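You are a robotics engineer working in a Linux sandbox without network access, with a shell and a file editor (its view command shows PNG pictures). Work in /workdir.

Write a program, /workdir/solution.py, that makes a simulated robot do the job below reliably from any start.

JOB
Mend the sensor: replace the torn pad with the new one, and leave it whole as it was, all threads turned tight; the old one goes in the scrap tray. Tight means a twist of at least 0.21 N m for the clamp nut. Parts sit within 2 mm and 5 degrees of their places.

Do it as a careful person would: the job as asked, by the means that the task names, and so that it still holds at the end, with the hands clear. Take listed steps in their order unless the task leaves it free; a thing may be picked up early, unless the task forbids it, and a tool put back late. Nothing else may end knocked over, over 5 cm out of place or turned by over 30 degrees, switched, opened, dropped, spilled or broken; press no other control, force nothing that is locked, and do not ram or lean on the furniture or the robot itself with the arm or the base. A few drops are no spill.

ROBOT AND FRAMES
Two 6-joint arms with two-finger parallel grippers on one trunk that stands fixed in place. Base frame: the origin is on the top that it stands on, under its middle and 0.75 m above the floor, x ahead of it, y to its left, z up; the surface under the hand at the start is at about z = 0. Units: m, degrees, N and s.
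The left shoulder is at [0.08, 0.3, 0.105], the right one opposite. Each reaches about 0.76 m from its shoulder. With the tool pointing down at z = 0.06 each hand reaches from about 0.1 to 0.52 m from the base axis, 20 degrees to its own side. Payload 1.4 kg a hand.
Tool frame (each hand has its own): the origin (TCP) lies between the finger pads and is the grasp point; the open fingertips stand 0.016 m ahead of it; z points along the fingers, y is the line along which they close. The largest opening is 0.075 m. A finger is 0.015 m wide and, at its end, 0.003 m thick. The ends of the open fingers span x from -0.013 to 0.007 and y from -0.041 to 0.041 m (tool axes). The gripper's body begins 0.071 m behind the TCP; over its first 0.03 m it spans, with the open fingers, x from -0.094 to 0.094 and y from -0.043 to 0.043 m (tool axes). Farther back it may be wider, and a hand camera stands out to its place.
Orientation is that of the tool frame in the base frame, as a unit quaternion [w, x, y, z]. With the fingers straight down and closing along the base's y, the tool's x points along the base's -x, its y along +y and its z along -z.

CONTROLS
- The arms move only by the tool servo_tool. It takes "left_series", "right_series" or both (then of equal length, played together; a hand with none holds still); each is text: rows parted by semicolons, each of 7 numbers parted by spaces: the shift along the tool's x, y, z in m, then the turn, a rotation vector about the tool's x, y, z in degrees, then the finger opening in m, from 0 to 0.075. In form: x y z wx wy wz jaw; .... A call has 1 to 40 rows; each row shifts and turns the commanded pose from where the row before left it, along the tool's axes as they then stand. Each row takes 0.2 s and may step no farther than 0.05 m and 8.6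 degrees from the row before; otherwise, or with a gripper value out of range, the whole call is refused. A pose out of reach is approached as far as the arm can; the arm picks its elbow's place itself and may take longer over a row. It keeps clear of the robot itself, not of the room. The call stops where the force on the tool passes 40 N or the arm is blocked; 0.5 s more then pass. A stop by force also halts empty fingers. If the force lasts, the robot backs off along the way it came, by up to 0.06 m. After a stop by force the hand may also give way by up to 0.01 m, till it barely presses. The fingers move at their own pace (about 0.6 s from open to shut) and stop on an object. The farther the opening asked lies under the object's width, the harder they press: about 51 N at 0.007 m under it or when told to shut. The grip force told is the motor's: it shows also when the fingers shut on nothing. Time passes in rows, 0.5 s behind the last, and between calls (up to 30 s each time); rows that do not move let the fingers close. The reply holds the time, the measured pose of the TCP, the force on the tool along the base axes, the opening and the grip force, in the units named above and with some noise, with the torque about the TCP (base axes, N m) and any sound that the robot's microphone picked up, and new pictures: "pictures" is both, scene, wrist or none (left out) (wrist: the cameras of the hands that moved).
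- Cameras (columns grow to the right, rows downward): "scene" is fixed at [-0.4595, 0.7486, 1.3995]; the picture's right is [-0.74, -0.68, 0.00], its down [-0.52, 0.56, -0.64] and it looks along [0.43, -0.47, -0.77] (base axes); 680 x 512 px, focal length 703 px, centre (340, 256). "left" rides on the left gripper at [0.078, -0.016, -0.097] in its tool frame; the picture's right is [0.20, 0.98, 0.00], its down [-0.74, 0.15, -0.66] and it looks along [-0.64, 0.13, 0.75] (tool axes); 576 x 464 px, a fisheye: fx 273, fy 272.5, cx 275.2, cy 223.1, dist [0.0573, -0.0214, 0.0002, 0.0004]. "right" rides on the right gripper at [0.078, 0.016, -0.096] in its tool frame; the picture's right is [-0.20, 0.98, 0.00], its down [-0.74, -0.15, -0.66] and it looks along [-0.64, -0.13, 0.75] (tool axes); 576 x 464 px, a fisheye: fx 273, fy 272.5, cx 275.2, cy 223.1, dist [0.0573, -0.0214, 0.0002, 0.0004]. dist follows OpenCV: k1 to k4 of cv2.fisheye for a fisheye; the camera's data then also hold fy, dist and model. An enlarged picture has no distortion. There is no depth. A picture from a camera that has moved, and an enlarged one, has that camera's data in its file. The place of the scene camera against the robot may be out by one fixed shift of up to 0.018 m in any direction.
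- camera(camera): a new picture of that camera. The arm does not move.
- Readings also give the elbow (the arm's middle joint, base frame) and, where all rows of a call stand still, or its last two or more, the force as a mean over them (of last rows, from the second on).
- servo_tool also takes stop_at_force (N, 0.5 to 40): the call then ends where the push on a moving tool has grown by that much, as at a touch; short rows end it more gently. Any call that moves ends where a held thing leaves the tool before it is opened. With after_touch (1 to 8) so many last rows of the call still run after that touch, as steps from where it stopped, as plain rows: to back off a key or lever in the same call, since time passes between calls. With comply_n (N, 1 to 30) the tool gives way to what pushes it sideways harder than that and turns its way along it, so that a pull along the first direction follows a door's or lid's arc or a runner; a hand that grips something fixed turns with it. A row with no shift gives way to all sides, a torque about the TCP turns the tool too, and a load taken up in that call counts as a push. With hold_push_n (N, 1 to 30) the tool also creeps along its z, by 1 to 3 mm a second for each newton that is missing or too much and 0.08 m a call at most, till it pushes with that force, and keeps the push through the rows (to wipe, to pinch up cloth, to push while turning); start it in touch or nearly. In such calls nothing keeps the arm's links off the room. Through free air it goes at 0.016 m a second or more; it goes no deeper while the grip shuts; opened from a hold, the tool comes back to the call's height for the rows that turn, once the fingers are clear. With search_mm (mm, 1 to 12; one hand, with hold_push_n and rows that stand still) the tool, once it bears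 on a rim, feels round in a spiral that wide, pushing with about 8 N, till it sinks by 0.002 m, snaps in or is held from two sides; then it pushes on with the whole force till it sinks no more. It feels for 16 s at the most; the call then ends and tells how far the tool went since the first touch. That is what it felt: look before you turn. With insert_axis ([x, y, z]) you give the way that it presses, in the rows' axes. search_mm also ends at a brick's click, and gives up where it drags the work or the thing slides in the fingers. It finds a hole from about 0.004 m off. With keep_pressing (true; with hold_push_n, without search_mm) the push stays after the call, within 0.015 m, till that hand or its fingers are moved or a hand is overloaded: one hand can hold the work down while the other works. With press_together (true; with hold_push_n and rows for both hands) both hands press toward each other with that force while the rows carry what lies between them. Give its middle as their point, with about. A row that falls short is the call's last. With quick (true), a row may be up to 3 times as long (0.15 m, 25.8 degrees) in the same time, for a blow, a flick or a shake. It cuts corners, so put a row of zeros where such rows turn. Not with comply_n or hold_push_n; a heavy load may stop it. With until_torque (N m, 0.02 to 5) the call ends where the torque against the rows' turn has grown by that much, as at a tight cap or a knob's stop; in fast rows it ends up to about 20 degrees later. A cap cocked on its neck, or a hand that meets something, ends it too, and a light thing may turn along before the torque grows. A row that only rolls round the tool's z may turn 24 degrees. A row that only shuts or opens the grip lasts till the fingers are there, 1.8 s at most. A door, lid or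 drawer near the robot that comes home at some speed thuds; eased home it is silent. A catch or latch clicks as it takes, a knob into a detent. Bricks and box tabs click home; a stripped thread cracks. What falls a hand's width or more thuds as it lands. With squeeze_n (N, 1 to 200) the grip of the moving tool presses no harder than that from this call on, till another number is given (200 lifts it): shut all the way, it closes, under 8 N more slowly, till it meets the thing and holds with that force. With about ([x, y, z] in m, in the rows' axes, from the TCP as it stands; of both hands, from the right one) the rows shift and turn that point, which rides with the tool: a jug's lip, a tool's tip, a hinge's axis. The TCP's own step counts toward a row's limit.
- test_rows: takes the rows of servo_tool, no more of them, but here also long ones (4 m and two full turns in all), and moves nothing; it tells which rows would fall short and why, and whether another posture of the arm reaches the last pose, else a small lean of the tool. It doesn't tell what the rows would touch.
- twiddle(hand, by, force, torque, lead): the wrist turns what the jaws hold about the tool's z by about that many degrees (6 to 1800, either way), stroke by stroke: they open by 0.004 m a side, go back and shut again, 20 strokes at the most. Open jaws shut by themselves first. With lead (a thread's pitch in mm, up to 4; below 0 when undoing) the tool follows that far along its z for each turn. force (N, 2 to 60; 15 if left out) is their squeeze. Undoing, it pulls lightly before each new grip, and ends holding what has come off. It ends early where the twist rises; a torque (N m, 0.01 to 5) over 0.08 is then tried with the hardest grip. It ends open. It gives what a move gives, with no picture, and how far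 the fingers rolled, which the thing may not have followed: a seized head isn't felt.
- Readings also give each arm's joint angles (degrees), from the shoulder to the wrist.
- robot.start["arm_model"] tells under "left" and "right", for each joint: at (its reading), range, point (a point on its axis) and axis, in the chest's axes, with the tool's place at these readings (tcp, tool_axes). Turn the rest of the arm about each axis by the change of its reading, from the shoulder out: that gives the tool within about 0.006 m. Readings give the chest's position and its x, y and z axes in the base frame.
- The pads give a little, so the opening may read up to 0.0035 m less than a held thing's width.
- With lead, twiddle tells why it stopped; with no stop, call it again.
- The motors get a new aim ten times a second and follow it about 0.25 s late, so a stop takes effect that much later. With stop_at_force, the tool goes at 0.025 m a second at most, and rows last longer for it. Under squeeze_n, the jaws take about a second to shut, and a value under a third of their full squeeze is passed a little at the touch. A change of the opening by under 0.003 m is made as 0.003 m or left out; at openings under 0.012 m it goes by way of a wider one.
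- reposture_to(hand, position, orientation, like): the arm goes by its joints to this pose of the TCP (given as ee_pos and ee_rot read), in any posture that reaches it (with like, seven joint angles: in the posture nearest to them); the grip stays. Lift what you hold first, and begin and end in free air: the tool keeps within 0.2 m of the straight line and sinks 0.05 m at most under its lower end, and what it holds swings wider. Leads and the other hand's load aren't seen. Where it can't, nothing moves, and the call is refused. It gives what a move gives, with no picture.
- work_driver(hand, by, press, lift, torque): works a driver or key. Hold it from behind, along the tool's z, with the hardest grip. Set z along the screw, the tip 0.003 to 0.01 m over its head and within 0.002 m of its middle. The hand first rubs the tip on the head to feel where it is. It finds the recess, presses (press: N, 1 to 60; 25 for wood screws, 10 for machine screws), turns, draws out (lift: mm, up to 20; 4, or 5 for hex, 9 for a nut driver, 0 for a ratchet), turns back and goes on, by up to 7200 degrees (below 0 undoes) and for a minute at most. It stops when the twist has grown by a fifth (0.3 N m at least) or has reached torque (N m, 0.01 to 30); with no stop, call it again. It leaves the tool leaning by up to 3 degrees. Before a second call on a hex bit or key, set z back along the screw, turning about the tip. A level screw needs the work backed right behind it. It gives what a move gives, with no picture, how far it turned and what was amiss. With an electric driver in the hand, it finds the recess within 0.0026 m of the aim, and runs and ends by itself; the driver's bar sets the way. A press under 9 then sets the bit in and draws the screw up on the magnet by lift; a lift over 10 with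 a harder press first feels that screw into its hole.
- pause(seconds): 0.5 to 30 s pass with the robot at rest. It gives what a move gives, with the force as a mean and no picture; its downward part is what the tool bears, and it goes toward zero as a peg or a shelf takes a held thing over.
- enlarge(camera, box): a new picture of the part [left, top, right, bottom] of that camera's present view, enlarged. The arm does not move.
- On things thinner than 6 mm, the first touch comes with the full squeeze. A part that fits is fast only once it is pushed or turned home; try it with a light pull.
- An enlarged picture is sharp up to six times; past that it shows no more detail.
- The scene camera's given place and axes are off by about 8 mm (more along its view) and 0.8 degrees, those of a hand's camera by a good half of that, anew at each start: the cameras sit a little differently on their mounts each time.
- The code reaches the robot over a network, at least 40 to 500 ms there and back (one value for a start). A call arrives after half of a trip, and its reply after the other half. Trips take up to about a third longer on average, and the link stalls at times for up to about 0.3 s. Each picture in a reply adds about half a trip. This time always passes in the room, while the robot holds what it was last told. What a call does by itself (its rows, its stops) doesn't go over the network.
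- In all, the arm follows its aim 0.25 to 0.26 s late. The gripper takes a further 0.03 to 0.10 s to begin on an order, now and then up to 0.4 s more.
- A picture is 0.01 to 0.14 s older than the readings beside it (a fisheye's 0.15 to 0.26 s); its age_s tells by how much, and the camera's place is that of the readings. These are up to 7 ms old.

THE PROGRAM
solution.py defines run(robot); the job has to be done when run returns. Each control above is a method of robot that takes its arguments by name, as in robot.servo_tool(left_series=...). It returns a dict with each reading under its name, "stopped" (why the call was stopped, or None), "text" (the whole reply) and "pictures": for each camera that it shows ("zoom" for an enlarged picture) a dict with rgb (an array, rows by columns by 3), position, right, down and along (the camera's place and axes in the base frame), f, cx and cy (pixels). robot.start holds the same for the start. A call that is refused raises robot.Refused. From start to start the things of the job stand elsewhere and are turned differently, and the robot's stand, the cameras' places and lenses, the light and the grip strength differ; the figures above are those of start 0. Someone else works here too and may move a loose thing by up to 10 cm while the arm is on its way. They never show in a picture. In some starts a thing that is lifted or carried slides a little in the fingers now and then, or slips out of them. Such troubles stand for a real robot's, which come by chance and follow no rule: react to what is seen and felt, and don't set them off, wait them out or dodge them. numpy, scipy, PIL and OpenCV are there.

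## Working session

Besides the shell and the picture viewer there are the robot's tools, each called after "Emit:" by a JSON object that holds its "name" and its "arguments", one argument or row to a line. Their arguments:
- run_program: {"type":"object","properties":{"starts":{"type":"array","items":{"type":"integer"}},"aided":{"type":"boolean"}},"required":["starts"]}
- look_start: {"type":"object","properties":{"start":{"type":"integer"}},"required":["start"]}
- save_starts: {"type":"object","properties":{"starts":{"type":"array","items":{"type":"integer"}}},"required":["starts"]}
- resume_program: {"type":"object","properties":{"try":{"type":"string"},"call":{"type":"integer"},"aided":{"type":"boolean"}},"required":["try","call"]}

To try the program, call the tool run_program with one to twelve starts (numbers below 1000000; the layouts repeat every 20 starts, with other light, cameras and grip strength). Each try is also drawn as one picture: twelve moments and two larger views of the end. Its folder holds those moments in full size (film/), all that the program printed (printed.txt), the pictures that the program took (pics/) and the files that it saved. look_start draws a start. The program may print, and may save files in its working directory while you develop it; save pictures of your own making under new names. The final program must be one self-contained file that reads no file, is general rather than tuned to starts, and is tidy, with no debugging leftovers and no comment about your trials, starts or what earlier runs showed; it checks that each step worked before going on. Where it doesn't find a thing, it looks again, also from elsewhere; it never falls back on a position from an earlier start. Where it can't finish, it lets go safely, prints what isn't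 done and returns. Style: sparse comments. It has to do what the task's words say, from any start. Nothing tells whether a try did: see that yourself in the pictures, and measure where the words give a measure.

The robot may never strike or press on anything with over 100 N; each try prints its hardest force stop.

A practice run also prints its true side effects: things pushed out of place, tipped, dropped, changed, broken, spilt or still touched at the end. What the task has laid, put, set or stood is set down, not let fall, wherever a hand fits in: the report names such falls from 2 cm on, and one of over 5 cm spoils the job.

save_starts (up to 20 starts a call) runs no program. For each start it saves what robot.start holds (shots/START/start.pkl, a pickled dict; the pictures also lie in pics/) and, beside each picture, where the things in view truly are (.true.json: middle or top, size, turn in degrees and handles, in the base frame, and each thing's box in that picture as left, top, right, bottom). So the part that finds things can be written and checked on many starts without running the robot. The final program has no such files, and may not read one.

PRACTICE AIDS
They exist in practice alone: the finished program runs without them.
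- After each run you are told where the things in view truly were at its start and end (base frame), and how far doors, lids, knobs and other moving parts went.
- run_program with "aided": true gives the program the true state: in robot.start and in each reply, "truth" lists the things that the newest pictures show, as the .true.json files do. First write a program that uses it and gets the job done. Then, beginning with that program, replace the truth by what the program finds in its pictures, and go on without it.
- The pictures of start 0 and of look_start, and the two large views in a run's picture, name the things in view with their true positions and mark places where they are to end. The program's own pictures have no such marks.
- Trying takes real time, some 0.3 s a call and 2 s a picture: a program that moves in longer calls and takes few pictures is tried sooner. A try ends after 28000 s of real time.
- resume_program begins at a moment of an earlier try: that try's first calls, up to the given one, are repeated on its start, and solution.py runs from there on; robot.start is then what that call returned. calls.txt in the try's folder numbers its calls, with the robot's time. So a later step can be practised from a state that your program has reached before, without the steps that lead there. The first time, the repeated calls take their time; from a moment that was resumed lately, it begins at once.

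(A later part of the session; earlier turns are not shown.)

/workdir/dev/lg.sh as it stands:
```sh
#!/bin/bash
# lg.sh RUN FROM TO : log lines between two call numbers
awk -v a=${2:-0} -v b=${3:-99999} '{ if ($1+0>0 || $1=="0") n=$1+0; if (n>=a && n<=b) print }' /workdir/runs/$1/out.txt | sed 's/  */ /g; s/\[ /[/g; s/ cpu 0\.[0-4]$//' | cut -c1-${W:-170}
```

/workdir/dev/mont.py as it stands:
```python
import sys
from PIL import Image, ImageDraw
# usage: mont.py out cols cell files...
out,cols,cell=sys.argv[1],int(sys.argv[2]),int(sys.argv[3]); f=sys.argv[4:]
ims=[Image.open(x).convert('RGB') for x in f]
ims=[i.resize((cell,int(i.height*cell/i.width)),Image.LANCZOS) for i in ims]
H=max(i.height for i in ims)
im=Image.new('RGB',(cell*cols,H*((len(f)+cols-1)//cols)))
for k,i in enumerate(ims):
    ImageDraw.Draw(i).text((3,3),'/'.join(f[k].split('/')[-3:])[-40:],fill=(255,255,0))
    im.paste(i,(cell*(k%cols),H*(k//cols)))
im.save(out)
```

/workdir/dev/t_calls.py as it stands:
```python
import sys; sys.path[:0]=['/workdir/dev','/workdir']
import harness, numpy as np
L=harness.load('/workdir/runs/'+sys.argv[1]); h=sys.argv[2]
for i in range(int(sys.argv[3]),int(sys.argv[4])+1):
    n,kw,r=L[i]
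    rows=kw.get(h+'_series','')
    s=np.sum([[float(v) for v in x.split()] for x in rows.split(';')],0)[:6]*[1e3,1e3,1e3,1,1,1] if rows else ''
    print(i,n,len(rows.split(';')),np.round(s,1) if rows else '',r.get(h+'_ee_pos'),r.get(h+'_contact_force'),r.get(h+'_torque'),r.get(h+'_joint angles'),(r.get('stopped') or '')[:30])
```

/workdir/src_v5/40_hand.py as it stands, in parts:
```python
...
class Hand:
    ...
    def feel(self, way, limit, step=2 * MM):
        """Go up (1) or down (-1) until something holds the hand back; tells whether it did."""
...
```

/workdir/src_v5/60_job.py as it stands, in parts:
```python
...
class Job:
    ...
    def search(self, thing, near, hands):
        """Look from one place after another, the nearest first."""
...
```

```bash
cd /workdir; W=170 dev/lg.sh 023_start43 456 640 | grep -E "feel|wiggle|Look|stroke|fasten|comes" | head -40; cat > dev/t_ins.py <<'E'
"""For each insertion: the part's place against its seat before going down and after each feel."""
import re,glob,sys,numpy as np
for d in sorted(sum([glob.glob('/workdir/runs/'+a) for a in sys.argv[1:]],[])):
    L=open(d+'/out.txt').read().split('\n'); out=[]
    for i,l in enumerate(L):
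        m=re.search(r'insert (.*?) \((\w+)',l)
        if not m: continue
        ind=len(l)-len(l[12:].lstrip()); blk=[]
        for k in L[i+1:]:
            if k.startswith('Looking'): blk.append('RETRY'); break
            if not k.strip() or len(k)-len(k[12:].lstrip())<=ind: break
            blk.append(k)
        out.append('%s:%s c%d%s%s'%(m.group(1).split()[-1],m.group(2)[0],sum('close_in' in k for k in blk),'w'*sum('wiggle' in k for k in blk),'!'*('RETRY' in blk)))
    print(d.split('/')[-1],' '.join(out))
E
python dev/t_ins.py '018_*' '023_*'
```

```text
 468 848.9 feel -1 0.011 0.0015 -> True at [316.8 26.0 80.9 y-122.9 t0.4] lag [-0.2 -1.1 -3.8 -0.6 0.2 0.1] w 26.7 F [1.1 -4.3 10.1] M [-0.04 0.17 0.05]
 471 854.5 wiggle [316.3 25.3 76.4 y-148.9 t179.3] 0.0016 -> at [316.5 25.6 81.1 y-123.8 t0.3] lag [-0.2 -0.3 -3.5 -0.1 0.5 1. ] w 26.7 F [-3.3 2.7 5.7] M [-0.01 0.1 -0.0
 473 856.9 feel -1 0.011 0.0015 -> True at [317.1 26.4 80.3 y-123.5 t0.2] lag [-0.8 -1.1 -5.7 -0.3 0.6 0.7] w 26.7 F [0.9 -4.6 14.1] M [-0.01 0.24 -0.01]
Looking again: the clamp nut does not go in
 475 856.9 fasten clamp nut-
 491 878.2 feel -1 0.011 0.0015 -> True at [316.7 25.1 80.2 y-122.9 t2.0] lag [0.6 -1.6 -3.4 -0.4 0.4 0.1] w 26.7 F [1.6 -4. 10. ] M [0.03 0.19 0.08]
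 494 884.0 wiggle [317.4 23.2 76.9 y-132.0 t178.5] 0.0016 -> at [317.0 25.7 80.9 y-123.5 t2.0] lag [0.4 -2.6 -3.2 -0.5 0.2 0.8] w 26.7 F [-3.6 3.7 4.8] M [-0.01 0.06 -0.0
 495 885.2 feel -1 0.011 0.0015 -> True at [317.1 25.7 80.7 y-123.5 t2.0] lag [0.3 -2.6 -4.5 -0.6 0.2 0.8] w 26.7 F [-3.2 3.4 6.6] M [0.01 0.09 0. ]
Looking again: the clamp nut does not go in
 497 885.2 fasten clamp nut-
 512 905.6 feel -1 0.011 0.0015 -> True at [316.3 25.2 80.7 y-122.9 t2.1] lag [0.2 -0.9 -2.2 -0.3 0.4 0.2] w 26.7 F [2.6 -3.5 8. ] M [-0.02 0.15 0.03]
 515 911.4 wiggle [316.2 24.0 77.0 y-131.9 t178.2] 0.0016 -> at [316.8 25.5 81.1 y-123.9 t2.3] lag [-0.6 -1.5 -2.2 -0.4 0.3 1.2] w 26.7 F [-4.3 4.7 0.2] M [0. 0.04 -0.03]
 517 913.8 feel -1 0.011 0.0015 -> True at [316.4 25.7 80.4 y-123.9 t2.3] lag [-0.2 -1.7 -4.5 -0.5 0.2 1.2] w 26.7 F [1.8 -3.7 10. ] M [0. 0.17 -0.02]
Looking again: the clamp nut does not go in
 519 913.8 fasten clamp nut-
 539 940.4 feel -1 0.011 0.0015 -> True at [315.1 24.8 77.9 y-122.7 t2.0] lag [1.5 -0.9 -3.8 -0.4 0.2 0. ] w 26.7 F [1.6 -4.2 8.8] M [0. 0.11 0.06]
 542 946.4 stroke left clamp nut- 110 -> eng 0.00 at [314.0 25.0 76.5 y60.0 t0.3] lag [2.3 0.8 -1.5 0.2 0.2 3. ] w 26.7 F [4. -2.4 3.5] M [-0.05 -0.12 -0.31]
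 543 951.3 stroke left clamp nut- -110 -> eng 0.61 at [314.5 24.5 76.7 y-156.5 t0.3] lag [1.8 1.3 -2.3 0.3 -0. -0.4] w 26.5 F [-0.4 -2.5 6.7] M [-0.13 -0.1 0.08]
 545 953.8 feel 1 0.007 -> True at [314.3 24.3 77.4 y-157.1 t0.3] lag [2. 1.4 1. 0.2 -0.3 0.1] w 26.5 F [-5.3 5.2 -6.3] M [-0.09 -0.17 0.06]
 546 955.0 comes_off left clamp nut- -> False 
 548 961.1 stroke left clamp nut- 110 -> eng 0.61 at [313.8 26.6 83.1 y61.5 t0.6] lag [2.6 -0.9 0.3 -0.4 -0.4 1.6] w 45.6 F [4.5 -4.6 0.6] M [0.03 0.06 -0.07]
 553 971.0 stroke left clamp nut- -110 -> eng 1.22 at [316.3 26.5 80.6 y-156.3 t0.4] lag [0.1 -0.8 -2.2 -0.2 0.4 -0.6] w 26.7 F [0.6 -3.8 6.3] M [0. -0.05 0.03]
 555 977.1 stroke left clamp nut- 110 -> eng 1.22 at [314.2 27.1 81.6 y61.6 t0.9] lag [2.1 -1.3 1.2 -0.8 -0.3 1.5] w 45.7 F [4.3 -3.3 -0.2] M [0.04 0.02 -0.07]
 560 986.5 stroke left clamp nut- -110 -> eng 1.84 at [318.0 27.1 80.3 y-156.2 t0.7] lag [-1.7 -1.4 -0.8 -0.3 0.6 -0.7] w 27.2 F [1.1 -3.5 1.6] M [-0.12 -0.08 0.04]
 562 992.6 stroke left clamp nut- 110 -> eng 1.84 at [314.5 28.6 80.3 y61.7 t0.8] lag [1.8 -2.8 2.2 -0.8 -0.2 1.3] w 46.2 F [4.9 -3.5 0.2] M [0.06 -0.02 -0.03]
 567 1002.2 stroke left clamp nut- -110 -> eng 2.45 at [317.0 26.4 79.8 y-156.1 t0.3] lag [-0.7 -0.6 -0.1 -0. 0.3 -0.8] w 27.0 F [2.3 -3.9 3. ] M [-0.16 -0.06 0.06]
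 569 1008.3 stroke left clamp nut- 110 -> eng 2.45 at [315.2 27.7 80.7 y61.7 t0.7] lag [1.2 -1.9 1.8 -0.7 -0.3 1.4] w 46.1 F [-0.1 0.7 -1.5] M [0.06 -0.01 -0.06]
 573 1017.1 stroke left clamp nut- -110 -> eng 3.07 at [316.5 26.2 79.5 y-155.9 t0.3] lag [-0.2 -0.4 0.8 -0.2 0.2 -1.1] w 26.9 F [2. -3.9 1. ] M [-0.21 -0.06 0.05]
 575 1023.2 stroke left clamp nut- 110 -> eng 3.07 at [315.1 27.8 80.8 y61.8 t0.7] lag [1.3 -2.1 1.7 -0.6 -0.3 1.3] w 45.7 F [4.8 -3.1 1.1] M [0.04 0.05 -0.06]
 580 1032.5 stroke left clamp nut- -110 -> eng 3.68 at [317.0 26.3 79.7 y-156.2 t0.1] lag [-0.6 -0.6 1. 0. 0.1 -0.8] w 27.0 F [3.2 -4. 1.2] M [-0.14 -0.04 0.11]
 582 1038.6 stroke left clamp nut- 110 -> eng 3.68 at [314.8 27.7 80.2 y61.7 t0.8] lag [1.5 -2. 2.3 -0.6 -0.6 1.4] w 46.1 F [4.5 -3.9 0.2] M [0.03 0.04 -0.05]
 586 1046.8 stroke left clamp nut- -110 -> eng 4.30 at [317.2 26.5 79.9 y-155.8 t0.4] lag [-0.8 -0.8 0.8 -0.3 0.3 -1.2] w 27.0 F [0. -1.3 0.6] M [-0.22 -0.08 0.08]
 588 1052.9 stroke left clamp nut- 110 -> eng 4.30 at [315.5 28.8 79.6 y61.9 t0.9] lag [0.8 -3.1 2.9 -0.8 -0.3 1.2] w 46.1 F [4.1 -2.7 1.4] M [0.04 0.02 -0.01]
 592 1061.1 stroke left clamp nut- -110 -> eng 4.91 at [316.5 25.9 80.0 y-155.8 t0.0] lag [-0.1 -0.2 1.4 -0. 0. -1.1] w 26.7 F [2.6 -3.4 3.1] M [-0.12 0.09 0.06]
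 594 1067.2 stroke left clamp nut- 110 -> eng 4.91 at [315.6 28.2 79.4 y62.0 t0.8] lag [0.7 -2.4 3.1 -0.6 -0.5 1.1] w 45.7 F [4.9 -3.9 0.6] M [0. 0.05 -0.07]
 598 1075.5 stroke left clamp nut- -110 -> eng 5.53 at [317.2 26.9 80.4 y-155.8 t0.1] lag [-0.9 -1.1 1.1 -0. 0.1 -1.1] w 26.7 F [1.5 -3.4 4.4] M [-0.1 0.01 0.07]
 600 1081.6 stroke left clamp nut- 110 -> eng 5.53 at [315.9 28.7 78.8 y62.2 t0.9] lag [0.4 -2.9 3.7 -0.7 -0.5 0.9] w 45.7 F [4.9 -3.6 1.1] M [0.01 0.06 -0.05]
 604 1087.4 stroke left clamp nut- 47.5 -> eng 5.70 at [316.5 27.0 79.2 y1.7 t0.6] lag [-0.2 -1.2 3.4 -0.6 -0. -1.2] w 27.0 F [-6.4 4.8 -1.9] M [0.06 0. 0.08]
 606 1090.8 stroke left clamp nut- 110 -> eng 5.70 at [315.9 29.4 79.5 y62.2 t0.9] lag [0.4 -3.6 3. -0.7 -0.4 0.9] w 46.1 F [4.6 -3.8 1. ] M [0.06 0. -0.03]
 610 1095.8 stroke left clamp nut- 100 -> eng 5.73 at [317.4 28.1 78.4 y54.1 t0.6] lag [-1.1 -2.3 3.6 -0.6 0.1 -1. ] w 26.9 F [-5.3 2.4 -1. ] M [0.07 0.15 0.06]
018_start0 pad:l c1 frame:l c3 nut-:r c1 nut+:l c5
018_start13 pad:l c3 frame:l c4w nut-:r c6w nut+:l c6
018_start14 pad:l c2 frame:l c5w nut-:r c0! nut-:r c3 nut+:l c3w
018_start15 pad:l c3 frame:l c4 nut-:r c3 nut+:l c0! nut+:l c0
018_start16 pad:l c2 frame:l c2 nut-:r c2 nut+:r c5
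018_start17 pad:l c5 frame:l c2 nut-:r c0! nut-:r c2 nut+:l c3
018_start19 pad:l c3 frame:l c5 nut-:r c2www! nut-:r c2 nut+:l c2www! nut+:l c1
018_start2 pad:l c4 frame:l c0! frame:l c0! frame:l c0! frame:l c3 nut-:r c2 nut+:l c4
018_start3 pad:l c3 frame:l c0! frame:l c0! frame:l c5 nut-:l c4 nut+:l c0! nut+:l c0!
018_start5 pad:l c4 frame:l c4w nut-:l c2 nut+:l c2
018_start7 pad:l c3 frame:l c1 nut-:l c3 nut+:l c3
018_start9 pad:l c3 frame:l c3 nut-:l c5 nut+:l c3
023_start41 pad:l c4 frame:l c5 nut-:l c2 nut+:l c4
023_start42 pad:l c4 frame:l c0! frame:l c2 nut-:r c2 nut+:l c2
023_start43 pad:l c6 frame:l c4 nut-:l c3w! nut-:l c5w! nut-:l c2w! nut-:l c2w! nut-:l c3 nut+:l c3
023_start44 pad:l c5 frame:l c4 nut-:l c2 nut+:l c6
023_start46 pad:l c4 frame:l c4 nut-:r c2 nut+:r c3
023_start48 pad:l c3 frame:l c6w! frame:l c3 nut-:r c2 nut+:r c3
023_start50 pad:l c5 frame:l c0! frame:l c0! frame:l c0! frame:l c2w nut-:r c6 nut+:l c3
023_start51 pad:l c5 frame:l c3w nut-:l c3 nut-:l c4w! nut-:l c4w! nut-:l c2 nut+:l c2
023_start52 pad:l c4 frame:l c3 nut-:r c4 nut+:l c2
023_start54 pad:l c0! pad:l c5 frame:l c5 nut-:r c3 nut+:l c3
023_start55 pad:l c2 frame:l c3 nut-:r c2 nut+:l c2
023_start58 pad:l c4 frame:l c2 nut-:l c2 nut+:l c2w! nut+:l c2
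```

```bash
cd /workdir; cat > dev/t_bias.py <<'E'
"""Nut against its stud as seen after each feel down, in the camera's horizontal axes (away, across, z)."""
import re,glob,sys,numpy as np
def vec(s): return np.array([float(x.lstrip('yt')) for x in s.split()])
res=[]
for d in sorted(sum([glob.glob('/workdir/runs/'+a) for a in sys.argv[1:]],[])):
    L=open(d+'/out.txt').read().split('\n'); out=[]
    for i,l in enumerate(L):
        if 'feel -1 0.011' in l and 'clamp nut' in L[i+1] and 'sensor' in L[i+2]:
            tool=vec(re.search(r'at \[(.*?)\]',l).group(1))
            a=re.findall(r'\[(.*?)\]',L[i+1]); b=re.findall(r'\[(.*?)\]',L[i+2])
            if len(a)<2 or len(b)<2: continue
            nut=vec(a[1]); inn=vec(b[0]); S=vec(b[1]); side=1 if 'nut+' in L[i+1] else -1
            c,s=np.cos(np.radians(S[3])),np.sin(np.radians(S[3])); R=np.array([[c,-s],[s,c]])
            loc=np.array([46*side+np.radians(inn[4])*62, -np.radians(inn[3])*62])
            stud=S[:2]+R@loc; z=nut[2]-S[2]+np.radians(inn[4])*46*side
            u=np.array([np.cos(np.radians(tool[3])),np.sin(np.radians(tool[3]))]); e=nut[:2]-stud
            ok='stroke' in L[i+3] or 'start_thread' in L[i+3]
            out.append('%s%s(%.1f %.1f %.1f)'%(L[i+1].split()[3],'IN' if ok else '',e@u,u[0]*e[1]-u[1]*e[0],z)); res.append((ok,e@u,u[0]*e[1]-u[1]*e[0],z))
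    print(d.split('/')[-1],' '.join(out))
r=np.array(res)
for k in (1,0): print(k,(r[:,0]==k).sum(),r[r[:,0]==k,1:].mean(0).round(2),r[r[:,0]==k,1:].std(0).round(2))
E
python dev/t_bias.py '018_*' '023_*'
```

```text
018_start0 rIN(-0.6 0.7 61.7) lIN(-0.5 -0.2 61.3)
018_start13 r(-0.2 0.8 64.5) rIN(0.2 -1.2 61.6) lIN(-0.4 0.4 61.7)
018_start14 rIN(0.7 -0.6 61.4) l(-0.8 1.1 64.4) lIN(0.5 -0.1 61.4)
018_start15 rIN(0.1 -0.8 60.3)
018_start16 rIN(-0.1 0.4 61.5) rIN(0.3 0.1 61.2)
018_start17 rIN(-0.1 -0.4 61.4) lIN(-0.5 -0.1 62.1)
018_start19 r(0.5 1.1 63.5) r(-0.8 1.4 63.6) r(-2.6 1.6 64.2) rIN(-1.0 -0.5 61.2) l(-0.2 1.0 65.1) l(-0.7 1.2 65.3) l(-1.4 1.2 65.4) l(-3.1 1.6 65.6) lIN(-0.1 0.3 61.1)
018_start2 rIN(-0.4 -0.5 61.2) lIN(0.5 0.0 61.8)
018_start3 lIN(-0.9 0.5 62.2)
018_start5 lIN(0.8 -0.3 60.7) lIN(-0.3 -0.2 61.7)
018_start7 lIN(0.7 -0.4 61.0) lIN(-0.0 0.1 61.8)
018_start9 lIN(-0.8 0.4 62.2) lIN(-0.4 -0.2 61.6)
023_start41 lIN(-0.7 0.0 60.8) lIN(-0.7 -0.4 61.1)
023_start42 rIN(0.8 -0.7 61.5) lIN(-0.6 -0.2 62.0)
023_start43 l(-0.2 1.0 63.9) l(-0.7 1.1 64.0) l(-0.5 0.3 63.9) l(-1.5 0.4 64.4) l(-0.7 0.4 64.1) l(-1.0 0.6 64.1) l(-0.3 0.4 64.0) l(-0.7 0.6 64.1) lIN(1.3 -0.6 60.7) lIN(-0.6 -0.7 61.5)
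023_start44 lIN(0.3 0.1 61.0) lIN(0.3 0.0 61.1)
023_start46 rIN(0.1 0.8 62.4) rIN(-0.7 -0.5 61.8)
023_start48 rIN(0.4 -0.7 62.0) rIN(-0.5 0.3 62.3)
023_start50 rIN(-1.1 0.4 62.2) lIN(0.0 0.4 61.5)
023_start51 lIN(0.4 -0.3 61.0) l(-0.6 1.1 64.0) l(-1.2 2.1 64.0) l(-1.0 0.7 63.9) l(-1.4 2.4 64.0) lIN(0.9 -0.8 60.6) lIN(-0.4 -1.1 62.6)
023_start52 rIN(-0.2 0.0 61.3) lIN(-0.9 -0.2 62.5)
023_start54 rIN(-0.6 0.6 61.4) lIN(-0.5 -0.0 60.9)
023_start55 rIN(0.1 -0.1 61.1) lIN(-0.2 -0.1 61.8)
023_start58 lIN(0.5 0.1 61.1) l(-1.2 0.7 64.3) lIN(0.6 -0.4 61.2)
1 47 [-0.09 -0.15 61.48] [0.57 0.45 0.52]
0 22 [-0.92  1.04 64.28] [0.76 0.52 0.56]
```

```bash
cd /workdir; grep -B1 "Looking" runs/023_start50/out.txt | awk '$1+0>0{print $1}' | tr '\n' ' '; n=$(grep -B1 -m1 "Looking" runs/023_start50/out.txt | head -1 | awk '{print $1}'); W=190 dev/lg.sh 023_start50 $((n-12)) $((n+85)) | grep -v -E "close_in|see . sensor"
```

```text
252 360 375 388  241 482.2 see r clamp frame 8 q 0.91 n 225 innov [-0.1 -0. 0.4 -0.2 0.3 -0.1] [269.8 -1.9 47.9 y147.1 t0.4]
 241 482.2 inspect right clamp frame 1.5 -> True 
 243 486.4 settle [269.6 -1.8 65.0 y0.0 t180.0] 0.0008 -> at [269.7 -2.2 64.6 y146.7 t0.3] lag [-0.1 2. -0. 0.1 -0.6 1.2] w 71.1 F [-2.1 -5.4 -0.9] M [-0.01 0.07 -0.06]
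 244 487.5 grip 50.0 at [269.5 -0.9 64.8 y147.4 t0.0] lag [0. 0.6 -0.2 0.1 -0.3 0.5] w 53.6 F [1.9 -0.4 2.1] M [-0.01 0.21 -0.08]
 252 498.0 feel 1 0.02 0.003 -> False at [270.6 0.2 85.4 y147.4 t0.3] lag [-1. -0.5 3.2 0. -0.1 0.5] w 53.6 F [0.5 -0.9 -2.9] M [0.02 -0.02 -0.04]
 252 498.0 park right (right)
 252 498.0 set_down right (0.282,-0.4005,0)
Looking again: the clamp frame slipped out of the fingers
 254 503.5 find clamp frame [0.27 -0.19]
 258 508.0 see r clamp frame 22 q 0.93 n 279 innov [1.6 -0.3 -4.8 -3.2 -0.2 -0.8] [249.8 -179.9 -4.8 y71.2 t3.2] cpu 0.5
 258 508.0 scrap
 258 508.0 plan torn pad (left,right) (..) -> (right,[269.6 -1.8 68.0 y0.0 t180.0],0.03) 
 258 508.0 take torn pad right [269.6 -1.8 68.0 y0.0 t180.0] 0.03
 262 518.7 see r torn pad 8 innov [-0.1 0. 0.6 -0.1 0.3 0.2] [269.8 -1.9 43.6 y147.4 t0.3]
 262 518.7 inspect right torn pad 1.5 -> True 
 265 521.7 see r torn pad 8 innov [-0. -0.1 0.5 -0.1 0.2 0.2] [269.8 -1.8 43.5 y147.4 t0.2]
 265 521.7 inspect right torn pad 1.5 -> True 
 268 527.0 settle [269.6 -1.8 68.0 y0.0 t180.0] 0.0008 -> at [269.4 -1.8 67.3 y147.2 t0.1] lag [2.9 0.4 -0.5 0. -0.4 -0.2] w 46.6 F [-3.3 -4.1 -0.5] M [0.03 0.07 -0.05]
 269 528.1 grip 26.8 at [270.0 -1.4 67.2 y147.2 t0.1] lag [2.3 -0. -0.4 -0.2 -0.2 -0.2] w 28.8 F [-3.8 -4.6 0.1] M [0. 0.03 0.02]
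 273 533.3 feel 1 0.0075 0.003 -> False at [270.3 1.0 76.6 y147.3 t0.4] lag [2. -2.4 2.2 -0.3 -0. -0.2] w 28.8 F [-1.5 -1.7 -3. ] M [0.04 0.04 0. ]
 277 540.0 see r scrap tray 8 innov [0.8 -3.5 -0. -0. 0. -0. ] [333.7 -219.8 -0.0 y72.0 t0.0] cpu 0.6
 277 540.0 set_down right (0.3337,-0.2198,0.004)
 279 542.4 see r torn pad 4 innov [-0.3 -0.5 -1.7 -0.3 -1.4 0.1] [333.9 -220.1 41.8 y60.9 t1.4]
 292 558.7 feel -1 0.035 -> True at [332.4 -218.8 27.4 y90.0 t1.5] lag [1.4 -0.6 -2.3 -0. -0.1 -0. ] w 28.8 F [1.3 0.7 7.2] M [-0.08 0.08 -0.01]
 292 558.7 release right
 296 564.0 see r torn pad 8 innov [0.2 0.1 0.8 0.2 1. 0.1] [332.1 -219.3 2.3 y90.2 t1.0]
 299 570.2 see r scrap tray 8 innov [-5.2 0. 0. -0. -0. -0. ] [332.0 -224.8 -0.0 y72.0 t0.0] cpu 0.7
 300 570.2 see r torn pad 8 innov [-0.9 0. -0.5 0.1 -0.1 -0.1] [332.0 -220.2 1.8 y90.1 t1.0]
 300 570.2 fit new pad
 300 570.2 insert new pad (left,right)
 300 570.2 plan new pad (left,right) ([269.6 -1.8 43.0 y147.2 t0.0],[269.6 -1.8 43.0 y-32.8 t0.0]) -> (left,[270.9 354.8 33.4 y53.7 t179.3],0.03) 
 300 570.2 take new pad left [270.9 354.8 33.4 y53.7 t179.3] 0.03
 304 578.8 see l new pad 8 innov [-0.8 -0.4 -0.9 0.3 0.4 0.2] [270.7 354.2 7.5 y49.2 t0.4]
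 306 581.1 see l new pad 8 innov [-0.5 0.3 -0. -0. -0.1 -0.1] [270.2 354.0 7.5 y49.1 t0.5]
 313 590.4 settle [270.2 353.8 32.5 y135.9 t179.5] 0.0008 -> at [270.5 354.3 32.9 y48.9 t0.5] lag [-4.2 -1.1 0.9 -0.2 0.6 0.5] w 48.0 F [-0.1 1.1 0.8] M [0.03 -0.04 -0.02]
 314 591.4 grip 26.8 at [269.0 353.6 33.0 y48.9 t0.5] lag [-2.8 -0.4 0.8 -0.2 0.6 0.5] w 29.0 F [3.8 2. 0.7] M [-0.02 0.03 -0.02]
 318 599.5 see l new pad 4 innov [-1.3 0.6 0.1 -0.1 -0.2 -0. ] [266.4 0.1 80.7 y-33.0 t0.5]
 321 602.4 see l new pad 4 innov [0. 0. -0. -0. -0.1 -0. ] [267.6 -1.2 55.8 y-33.3 t0.2]
 324 605.6 see l new pad 4 innov [0.1 0. -0.1 0. -0.1 0. ] [270.7 -0.2 51.1 y-32.5 t0.7]
 327 609.0 see l new pad 4 innov [-0.1 -0. 0.2 0. 0.2 0. ] [269.8 -1.6 50.1 y-32.6 t0.4]
 330 612.1 see l new pad 4 innov [0. 0. -0. -0. -0. 0.] [270.2 -2.9 50.5 y-33.0 t0.2]
 333 615.3 see l new pad 4 innov [-0. -0. 0.1 0. 0.1 -0. ] [268.8 -1.7 52.0 y-32.8 t0.5]
 336 618.6 see l new pad 4 innov [0.2 0. -0.3 -0. -0.2 -0. ] [269.7 -1.5 51.1 y-32.9 t0.4]
```

```bash
cd /workdir; W=190 dev/lg.sh 023_start50 345 420 | grep -v -E "close_in" | head -48; python dev/t_calls.py 023_start50 right 384 389 | cut -c1-230
```

```text
 345 627.3 see l new pad 4 innov [-0.2 -0. 0.2 0.2 -0.1 0. ] [269.8 -1.5 42.3 y-33.0 t0.3]
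 346 627.3 see l sensor 6 q 0.97 n 313 innov [-0.1 0.1 -0.5 0. 0.1 -0. ] [269.7 -2.0 -0.5 y147.2 t0.1]
 346 627.3 release left
 350 632.7 see l sensor 6 q 0.98 n 411 innov [0.7 0.9 1.1 -0.1 -0. -0.2] [268.6 -2.1 1.1 y146.9 t0.1]
 351 632.7 see l new pad 8 innov [0.6 -0.4 0.2 -0. -0.1 -0. ] [269.4 -1.2 43.2 y147.2 t0.1]
 351 632.7 inspect left new pad -> True 
 351 632.7 fit clamp frame
 351 632.7 insert clamp frame (left,right)
 351 632.7 plan clamp frame (left,right) ([269.6 -1.8 47.5 y147.2 t0.0],[269.6 -1.8 47.5 y-32.8 t0.0]) -> (right,[248.8 -179.7 12.7 y-99.1 t176.8],0.054) 
 351 632.7 take clamp frame right [248.8 -179.7 12.7 y-99.1 t176.8] 0.054
 356 647.8 see r clamp frame 8 q 0.98 n 262 innov [1.1 0.2 3.9 3.1 1.3 0.1] [249.3 -178.8 -1.0 y71.3 t1.0]
 358 649.9 see r clamp frame 8 q 1.00 n 245 innov [0.5 1. -0.3 0.4 0.1 0.2] [248.5 -178.0 -1.2 y71.4 t1.1]
 360 653.9 settle [248.7 -177.7 16.3 y39.7 t178.9] 0.0008 -> at [256.2 -188.8 34.2 y71.0 t4.9] lag [-3.6 0.2 2.7 1.1 1.1 0.4] w 70.7 F [-3.6 1.3 23. ] M [-0.17 -1.01 0.04]
Looking again: the fingers did not close on the clamp frame
 362 656.0 find clamp frame [0.25 -0.18]
 366 661.6 see r clamp frame 22 q 1.00 n 322 innov [1.8 -0.9 -2. 0. 0.9 -0.7] [247.5 -179.8 -2.0 y71.3 t0.9] cpu 0.5
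 366 661.6 fit clamp frame
 366 661.6 insert clamp frame (left,right)
 366 661.6 plan clamp frame (left,right) ([269.6 -1.8 47.5 y147.2 t0.0],[269.6 -1.8 47.5 y-32.8 t0.0]) -> (right,[247.6 -179.6 15.5 y69.6 t179.1],0.054) 
 366 661.6 take clamp frame right [247.6 -179.6 15.5 y69.6 t179.1] 0.054
 369 670.8 see r clamp frame 8 q 1.00 n 245 innov [2.1 -0. 1.1 0.2 0.2 0.3] [248.2 -177.8 -1.0 y71.6 t1.1]
 371 673.1 see r clamp frame 8 q 1.00 n 245 innov [0.3 -0. -0.1 0. 0.1 0. ] [248.3 -177.6 -1.1 y71.6 t1.2]
 374 677.9 settle [248.5 -177.3 16.4 y48.0 t178.8] 0.0008 -> at [249.0 -177.3 15.9 y71.8 t1.1] lag [0.6 -1.8 1.3 -1.5 -0.4 -0.2] w 71.0 F [-1.7 -2.7 -0.9] M [0.04 0.03 0. ]
 375 679.0 grip 50.0 at [249.5 -177.0 16.3 y71.8 t1.0] lag [0.2 -2. 0.9 -1.6 -0.3 -0.2] w 53.6 F [-0.5 -0.6 0.7] M [0.02 0. 0.02]
Looking again: the clamp frame slipped out of the fingers
 377 683.1 find clamp frame [0.26 -0.13]
 381 686.0 see r clamp frame 22 q 0.86 n 273 innov [2.5 -2.2 -5.4 -5.5 -1.5 3.3] [269.5 -147.3 -5.4 y57.3 t5.7] cpu 0.6
 382 686.0 see r sensor 6 q 0.94 n 293 innov [0.9 2.9 -2.7 0.6 -0.2 -0.2] [266.8 -4.1 -2.7 y147.0 t0.6]
 383 686.0 see r clamp frame 8 q 0.86 n 266 innov [3.7 -1.6 1.6 0.1 -0.6 0.1] [272.7 -144.9 -3.5 y57.5 t5.8]
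 383 686.0 inspect right clamp frame -> False 
 383 686.0 fit clamp frame
 383 686.0 insert clamp frame (left,right)
 383 686.0 plan clamp frame (left,right) ([269.6 -1.8 47.5 y147.2 t0.0],[269.6 -1.8 47.5 y-32.8 t0.0]) -> (right,[271.0 -144.5 13.9 y-83.9 t174.2],0.054) 
 383 686.0 take clamp frame right [271.0 -144.5 13.9 y-83.9 t174.2] 0.054
 386 695.1 see r clamp frame 8 q 0.99 n 264 innov [-0.5 0.6 4. 5. 2.3 -0.6] [270.8 -144.8 0.4 y56.9 t0.6]
 388 697.2 see r clamp frame 8 q 1.00 n 245 innov [-0.3 0.9 -0.3 0.6 0.1 0. ] [269.8 -144.5 0.0 y57.0 t0.5]
Looking again: the right arm was stopped: stopped in row 7 (right hand): the force on the tool passed its limit at 40 N (the readings are from after the stop); the commanded pose is now the 
 389 700.3 fit clamp frame
 389 700.3 insert clamp frame (left,right)
 389 700.3 plan clamp frame (left,right) ([269.6 -1.8 47.5 y147.2 t0.0],[269.6 -1.8 47.5 y-32.8 t0.0]) -> (right,[269.9 -144.4 17.5 y17.2 t179.5],0.054) 
 389 700.3 take clamp frame right [269.9 -144.4 17.5 y17.2 t179.5] 0.054
 391 702.6 see r clamp frame 8 q 0.98 n 263 innov [-0.9 -0.5 1.2 0.2 0.2 -0.1] [269.7 -145.5 1.2 y56.9 t0.7]
 393 704.7 see r clamp frame 8 q 0.99 n 244 innov [0.2 0.1 -1. -0. -0.1 0.1] [269.7 -145.3 0.2 y57.0 t0.6]
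 397 710.7 settle [269.9 -145.2 17.7 y-2.3 t179.4] 0.0008 -> at [269.9 -145.5 17.2 y57.2 t0.8] lag [4. -0.7 1.1 -0.5 -2.4 0.3] w 70.7 F [-1.8 -0.4 -1.2] M [0.01 0.11 -0.06]
 398 711.8 grip 50.0 at [270.1 -145.2 17.2 y57.2 t0.7] lag [3.8 -1. 1.1 -0.6 -2.3 0.3] w 53.6 F [-3.1 -2.6 -1.5] M [-0.03 0.03 -0.04]
 402 720.5 see r clamp frame 4 q 0.97 n 206 innov [0.5 0.1 -0.1 -0.2 0.1 0.2] [269.7 -5.3 81.7 y-32.3 t1.0]
 403 720.5 see r sensor 6 q 0.95 n 150 innov [3.3 -2.3 -0.1 -0.1 -0.2 0.3] [268.0 2.0 -0.1 y147.4 t0.2]
 405 723.1 see r clamp frame 4 q 0.99 n 210 innov [-0. -0.1 0. -0.1 0. -0.1] [270.8 -5.3 72.1 y-32.6 t0.9]
384 servo_tool 5 [-12.3 -23.5  24.5   5.2  -1.9 -16.1] [0.2791, -0.1379, 0.1191] [2.0, 0.6, 0.0] [0.04, 0.11, -0.03] [40.5, 6.4, 0.0, 98.9, 71.8, 91.8, -18.0] 
385 servo_tool 10 [ 1.9  2.6 59.   0.   0.   0. ] [0.2805, -0.1366, 0.0605] [-0.6, 0.4, 1.6] [-0.03, 0.05, -0.03] [40.5, 8.3, 0.0, 110.2, 58.3, 91.8, -18.1] 
386 enlarge 1  None None None None 
387 servo_tool 5 [ 0.4  0.6 20.8 -5.   2.1  0.7] [0.281, -0.1394, 0.0402] [-3.7, -2.1, 1.8] [-0.06, -0.18, -0.08] [38.3, 12.8, 0.0, 110.0, 57.8, 88.7, -19.4] 
388 enlarge 1  None None None None 
389 servo_tool 7 [-1.  -0.  20.7 -0.6  0.1 -0. ] [0.2827, -0.144, 0.038] [-2.7, -1.1, 8.0] [-0.09, -0.34, 0.09] [38.6, 13.0, 0.0, 110.4, 57.7, 90.7, -19.4] stopped in row 7 (right hand):
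```

```bash
cd /workdir/runs/023_start50; ls s0258.jpg s03[5-9]*.jpg s040*.jpg | tr '\n' ' '; python ../../dev/mont.py /tmp/m.png 4 380 s0258.jpg $(ls s03[5-9]*.jpg s040*.jpg | tail -n +3 | head -11)
```

```text
s0258.jpg s0350.jpg s0351.jpg s0356.jpg s0358.jpg s0366.jpg s0369.jpg s0371.jpg s0381.jpg s0382.jpg s0383.jpg s0386.jpg s0388.jpg s0391.jpg s0393.jpg s0402.jpg s0403.jpg s0405.jpg s0406.jpg s0408.jpg s0409.jpg 
```

View /tmp/m.png

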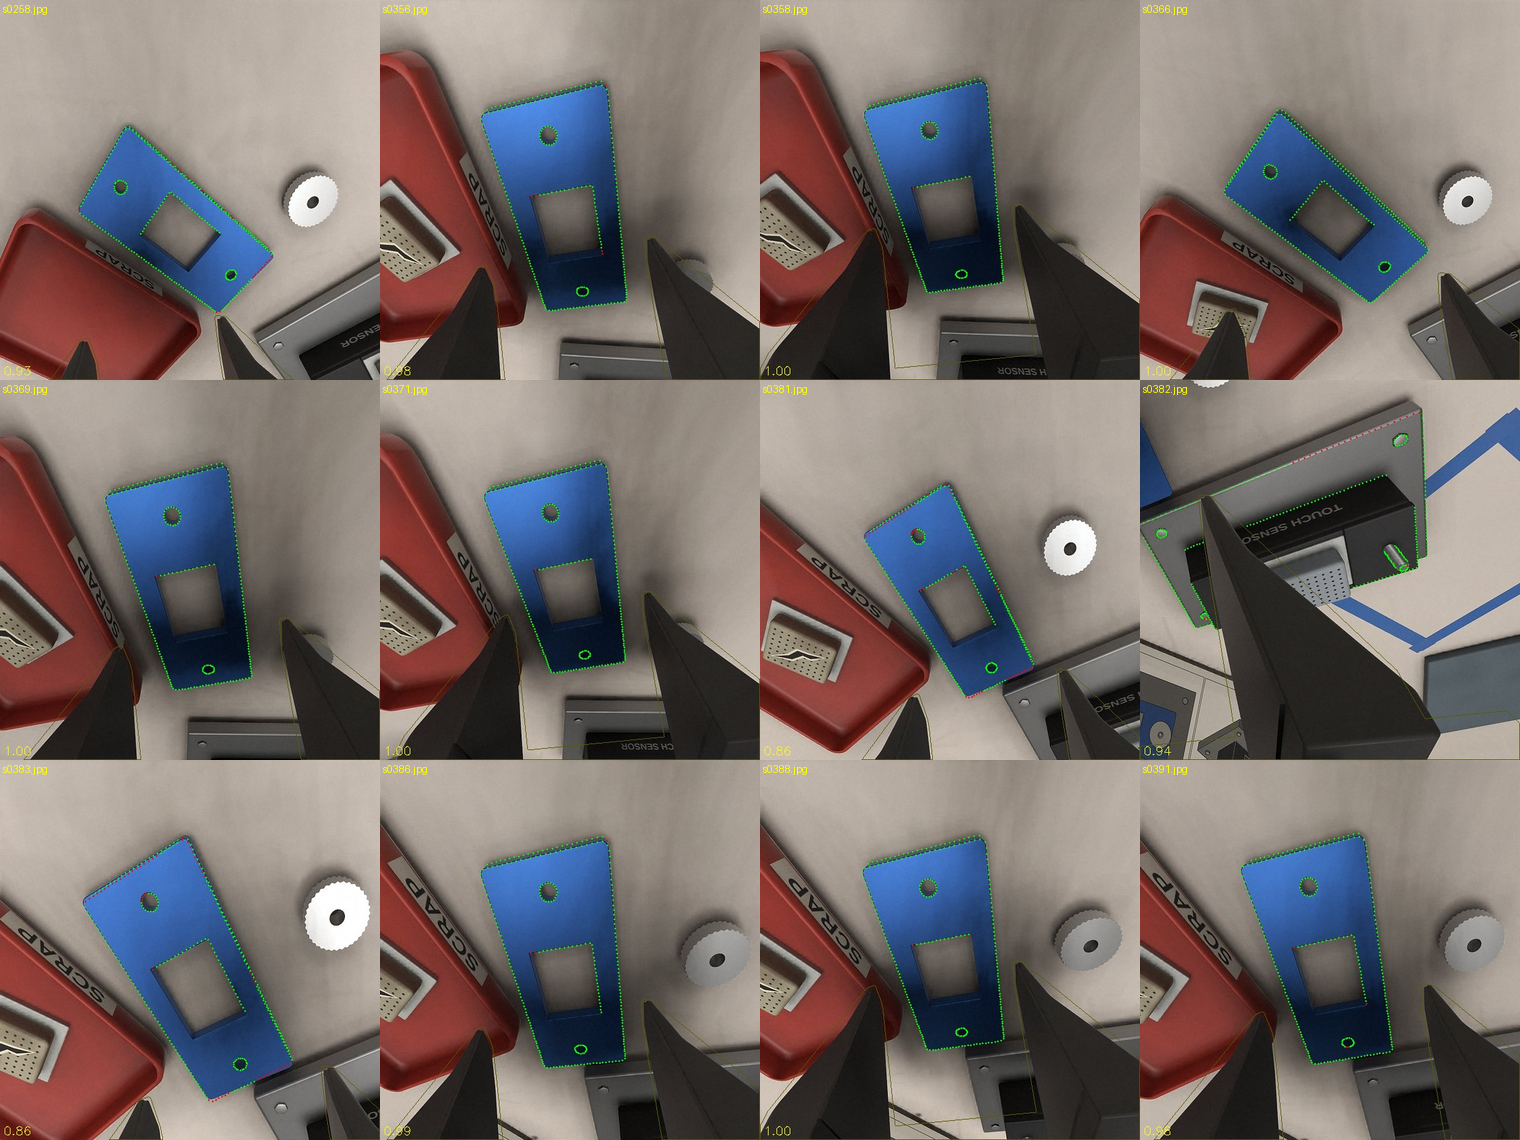

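```bash
cd /workdir; ctx(){ for n in $(grep -B1 "Looking" runs/$1/out.txt | awk '$1+0>0{print $1}' | head -$4); do echo "--- $1 $n"; W=185 dev/lg.sh $1 $((n-$2)) $((n+$3)) | grep -v -E "close_in|hand_for|plan |insert|set_down"; done; }; ctx 023_start42 5 8 1; ctx 023_start54 6 4 1;  ctx 023_start58 14 3 1
```

```text
--- 023_start42 369
 364 599.3 see l new pad 8 innov [-0.2 -0.8 0.4 -0.1 -0.3 -0. ] [311.7 0.4 43.3 y52.7 t0.3]
 364 599.3 inspect left new pad -> True 
 364 599.3 fit clamp frame
 364 599.3 take clamp frame left [128.1 470.5 19.4 y-105.6 t178.5] 0.054
 368 608.5 see l clamp frame 8 q 0.11 n 27 NONE
 369 608.5 see l clamp frame 20 q 0.11 n 29 NONE cpu 0.5
Looking again: the clamp frame is not where it was
 369 608.5 find clamp frame [0.13 0.47]
 372 612.6 see l clamp frame 22 q 0.86 n 219 innov [-0.2 -1.3 -3.9 -2.8 -1.3 0.7] [154.9 388.8 -3.9 y60.7 t3.1]
 372 612.6 fit clamp frame
 372 612.6 take clamp frame left [155.0 390.9 14.3 y106.7 t172.7] 0.054
 375 619.8 see l clamp frame 8 q 0.98 n 239 innov [-1.6 -2. 4.5 3.8 1.6 -0.7] [155.1 386.5 0.6 y60.0 t1.0]
 377 621.6 see l clamp frame 8 q 0.99 n 219 innov [0. 0.5 0. 0.6 -0. -0.1] [154.6 386.8 0.7 y59.9 t1.6]
--- 023_start54 329
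 323 634.4 see r scrap tray 8 innov [-1.5 2.5 -0. 0. -0. 0. ] [348.4 -264.2 -0.0 y120.0 t0.0] cpu 0.6
 324 634.4 see r torn pad 8 innov [1. 1.6 -1.2 0.5 -0.4 0.4] [348.4 -263.3 1.5 y90.1 t1.1]
 324 634.4 fit new pad
 324 634.4 take new pad left [428.1 326.7 30.4 y96.6 t171.9] 0.03
 328 644.8 see l new pad 8 NONE
 329 644.8 see l new pad 20 innov [19.3 56.3 -0. 0.1 0.3 -1.5] [375.4 356.9 5.8 y79.4 t1.2]
Looking again: the new pad lies otherwise than it did
 329 644.8 fit new pad
 329 644.8 take new pad left [375.5 354.7 31.5 y97.0 t172.2] 0.03
 333 652.1 see l new pad 8 innov [-0.9 0.5 -1.2 0. -0.2 -0.5] [374.7 356.1 4.6 y78.9 t1.2]
--- 023_start58 570
 556 1061.7 see l clamp nut+ 4 q 0.84 n 92 innov [-0.3 0. 0.5 -0.2 -0.1 -0. ] [200.7 187.8 39.8 y-30.5 t0.3] cpu 4.2
 566 1080.2 feel -1 0.035 -> True at [202.9 185.7 18.2 y-30.4 t7.9] lag [0.1 0.6 -3.7 0.4 0.1 0.4] w 26.7 F [0.3 -0.3 8.7] M [-0.01 0.01 -0.01]
 566 1080.2 release left
 570 1085.4 see l clamp nut+ 8 q 0.97 n 164 innov [0.6 0.9 -0.3 0.5 0.3 0. ] [202.0 187.4 2.0 y-30.4 t0.2]
Looking again: the clamp nut lies badly in the fingers
 570 1085.4 fasten clamp nut+
 570 1085.4 take clamp nut+ left [201.9 187.3 21.0 y130.5 t179.8] 0.0275
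 572 1089.3 see l clamp nut+ 8 q 0.92 n 158 innov [1.9 -0.2 -0.6 0.3 -0.2 0. ] [203.6 186.2 1.4 y-30.4 t0.5]
```

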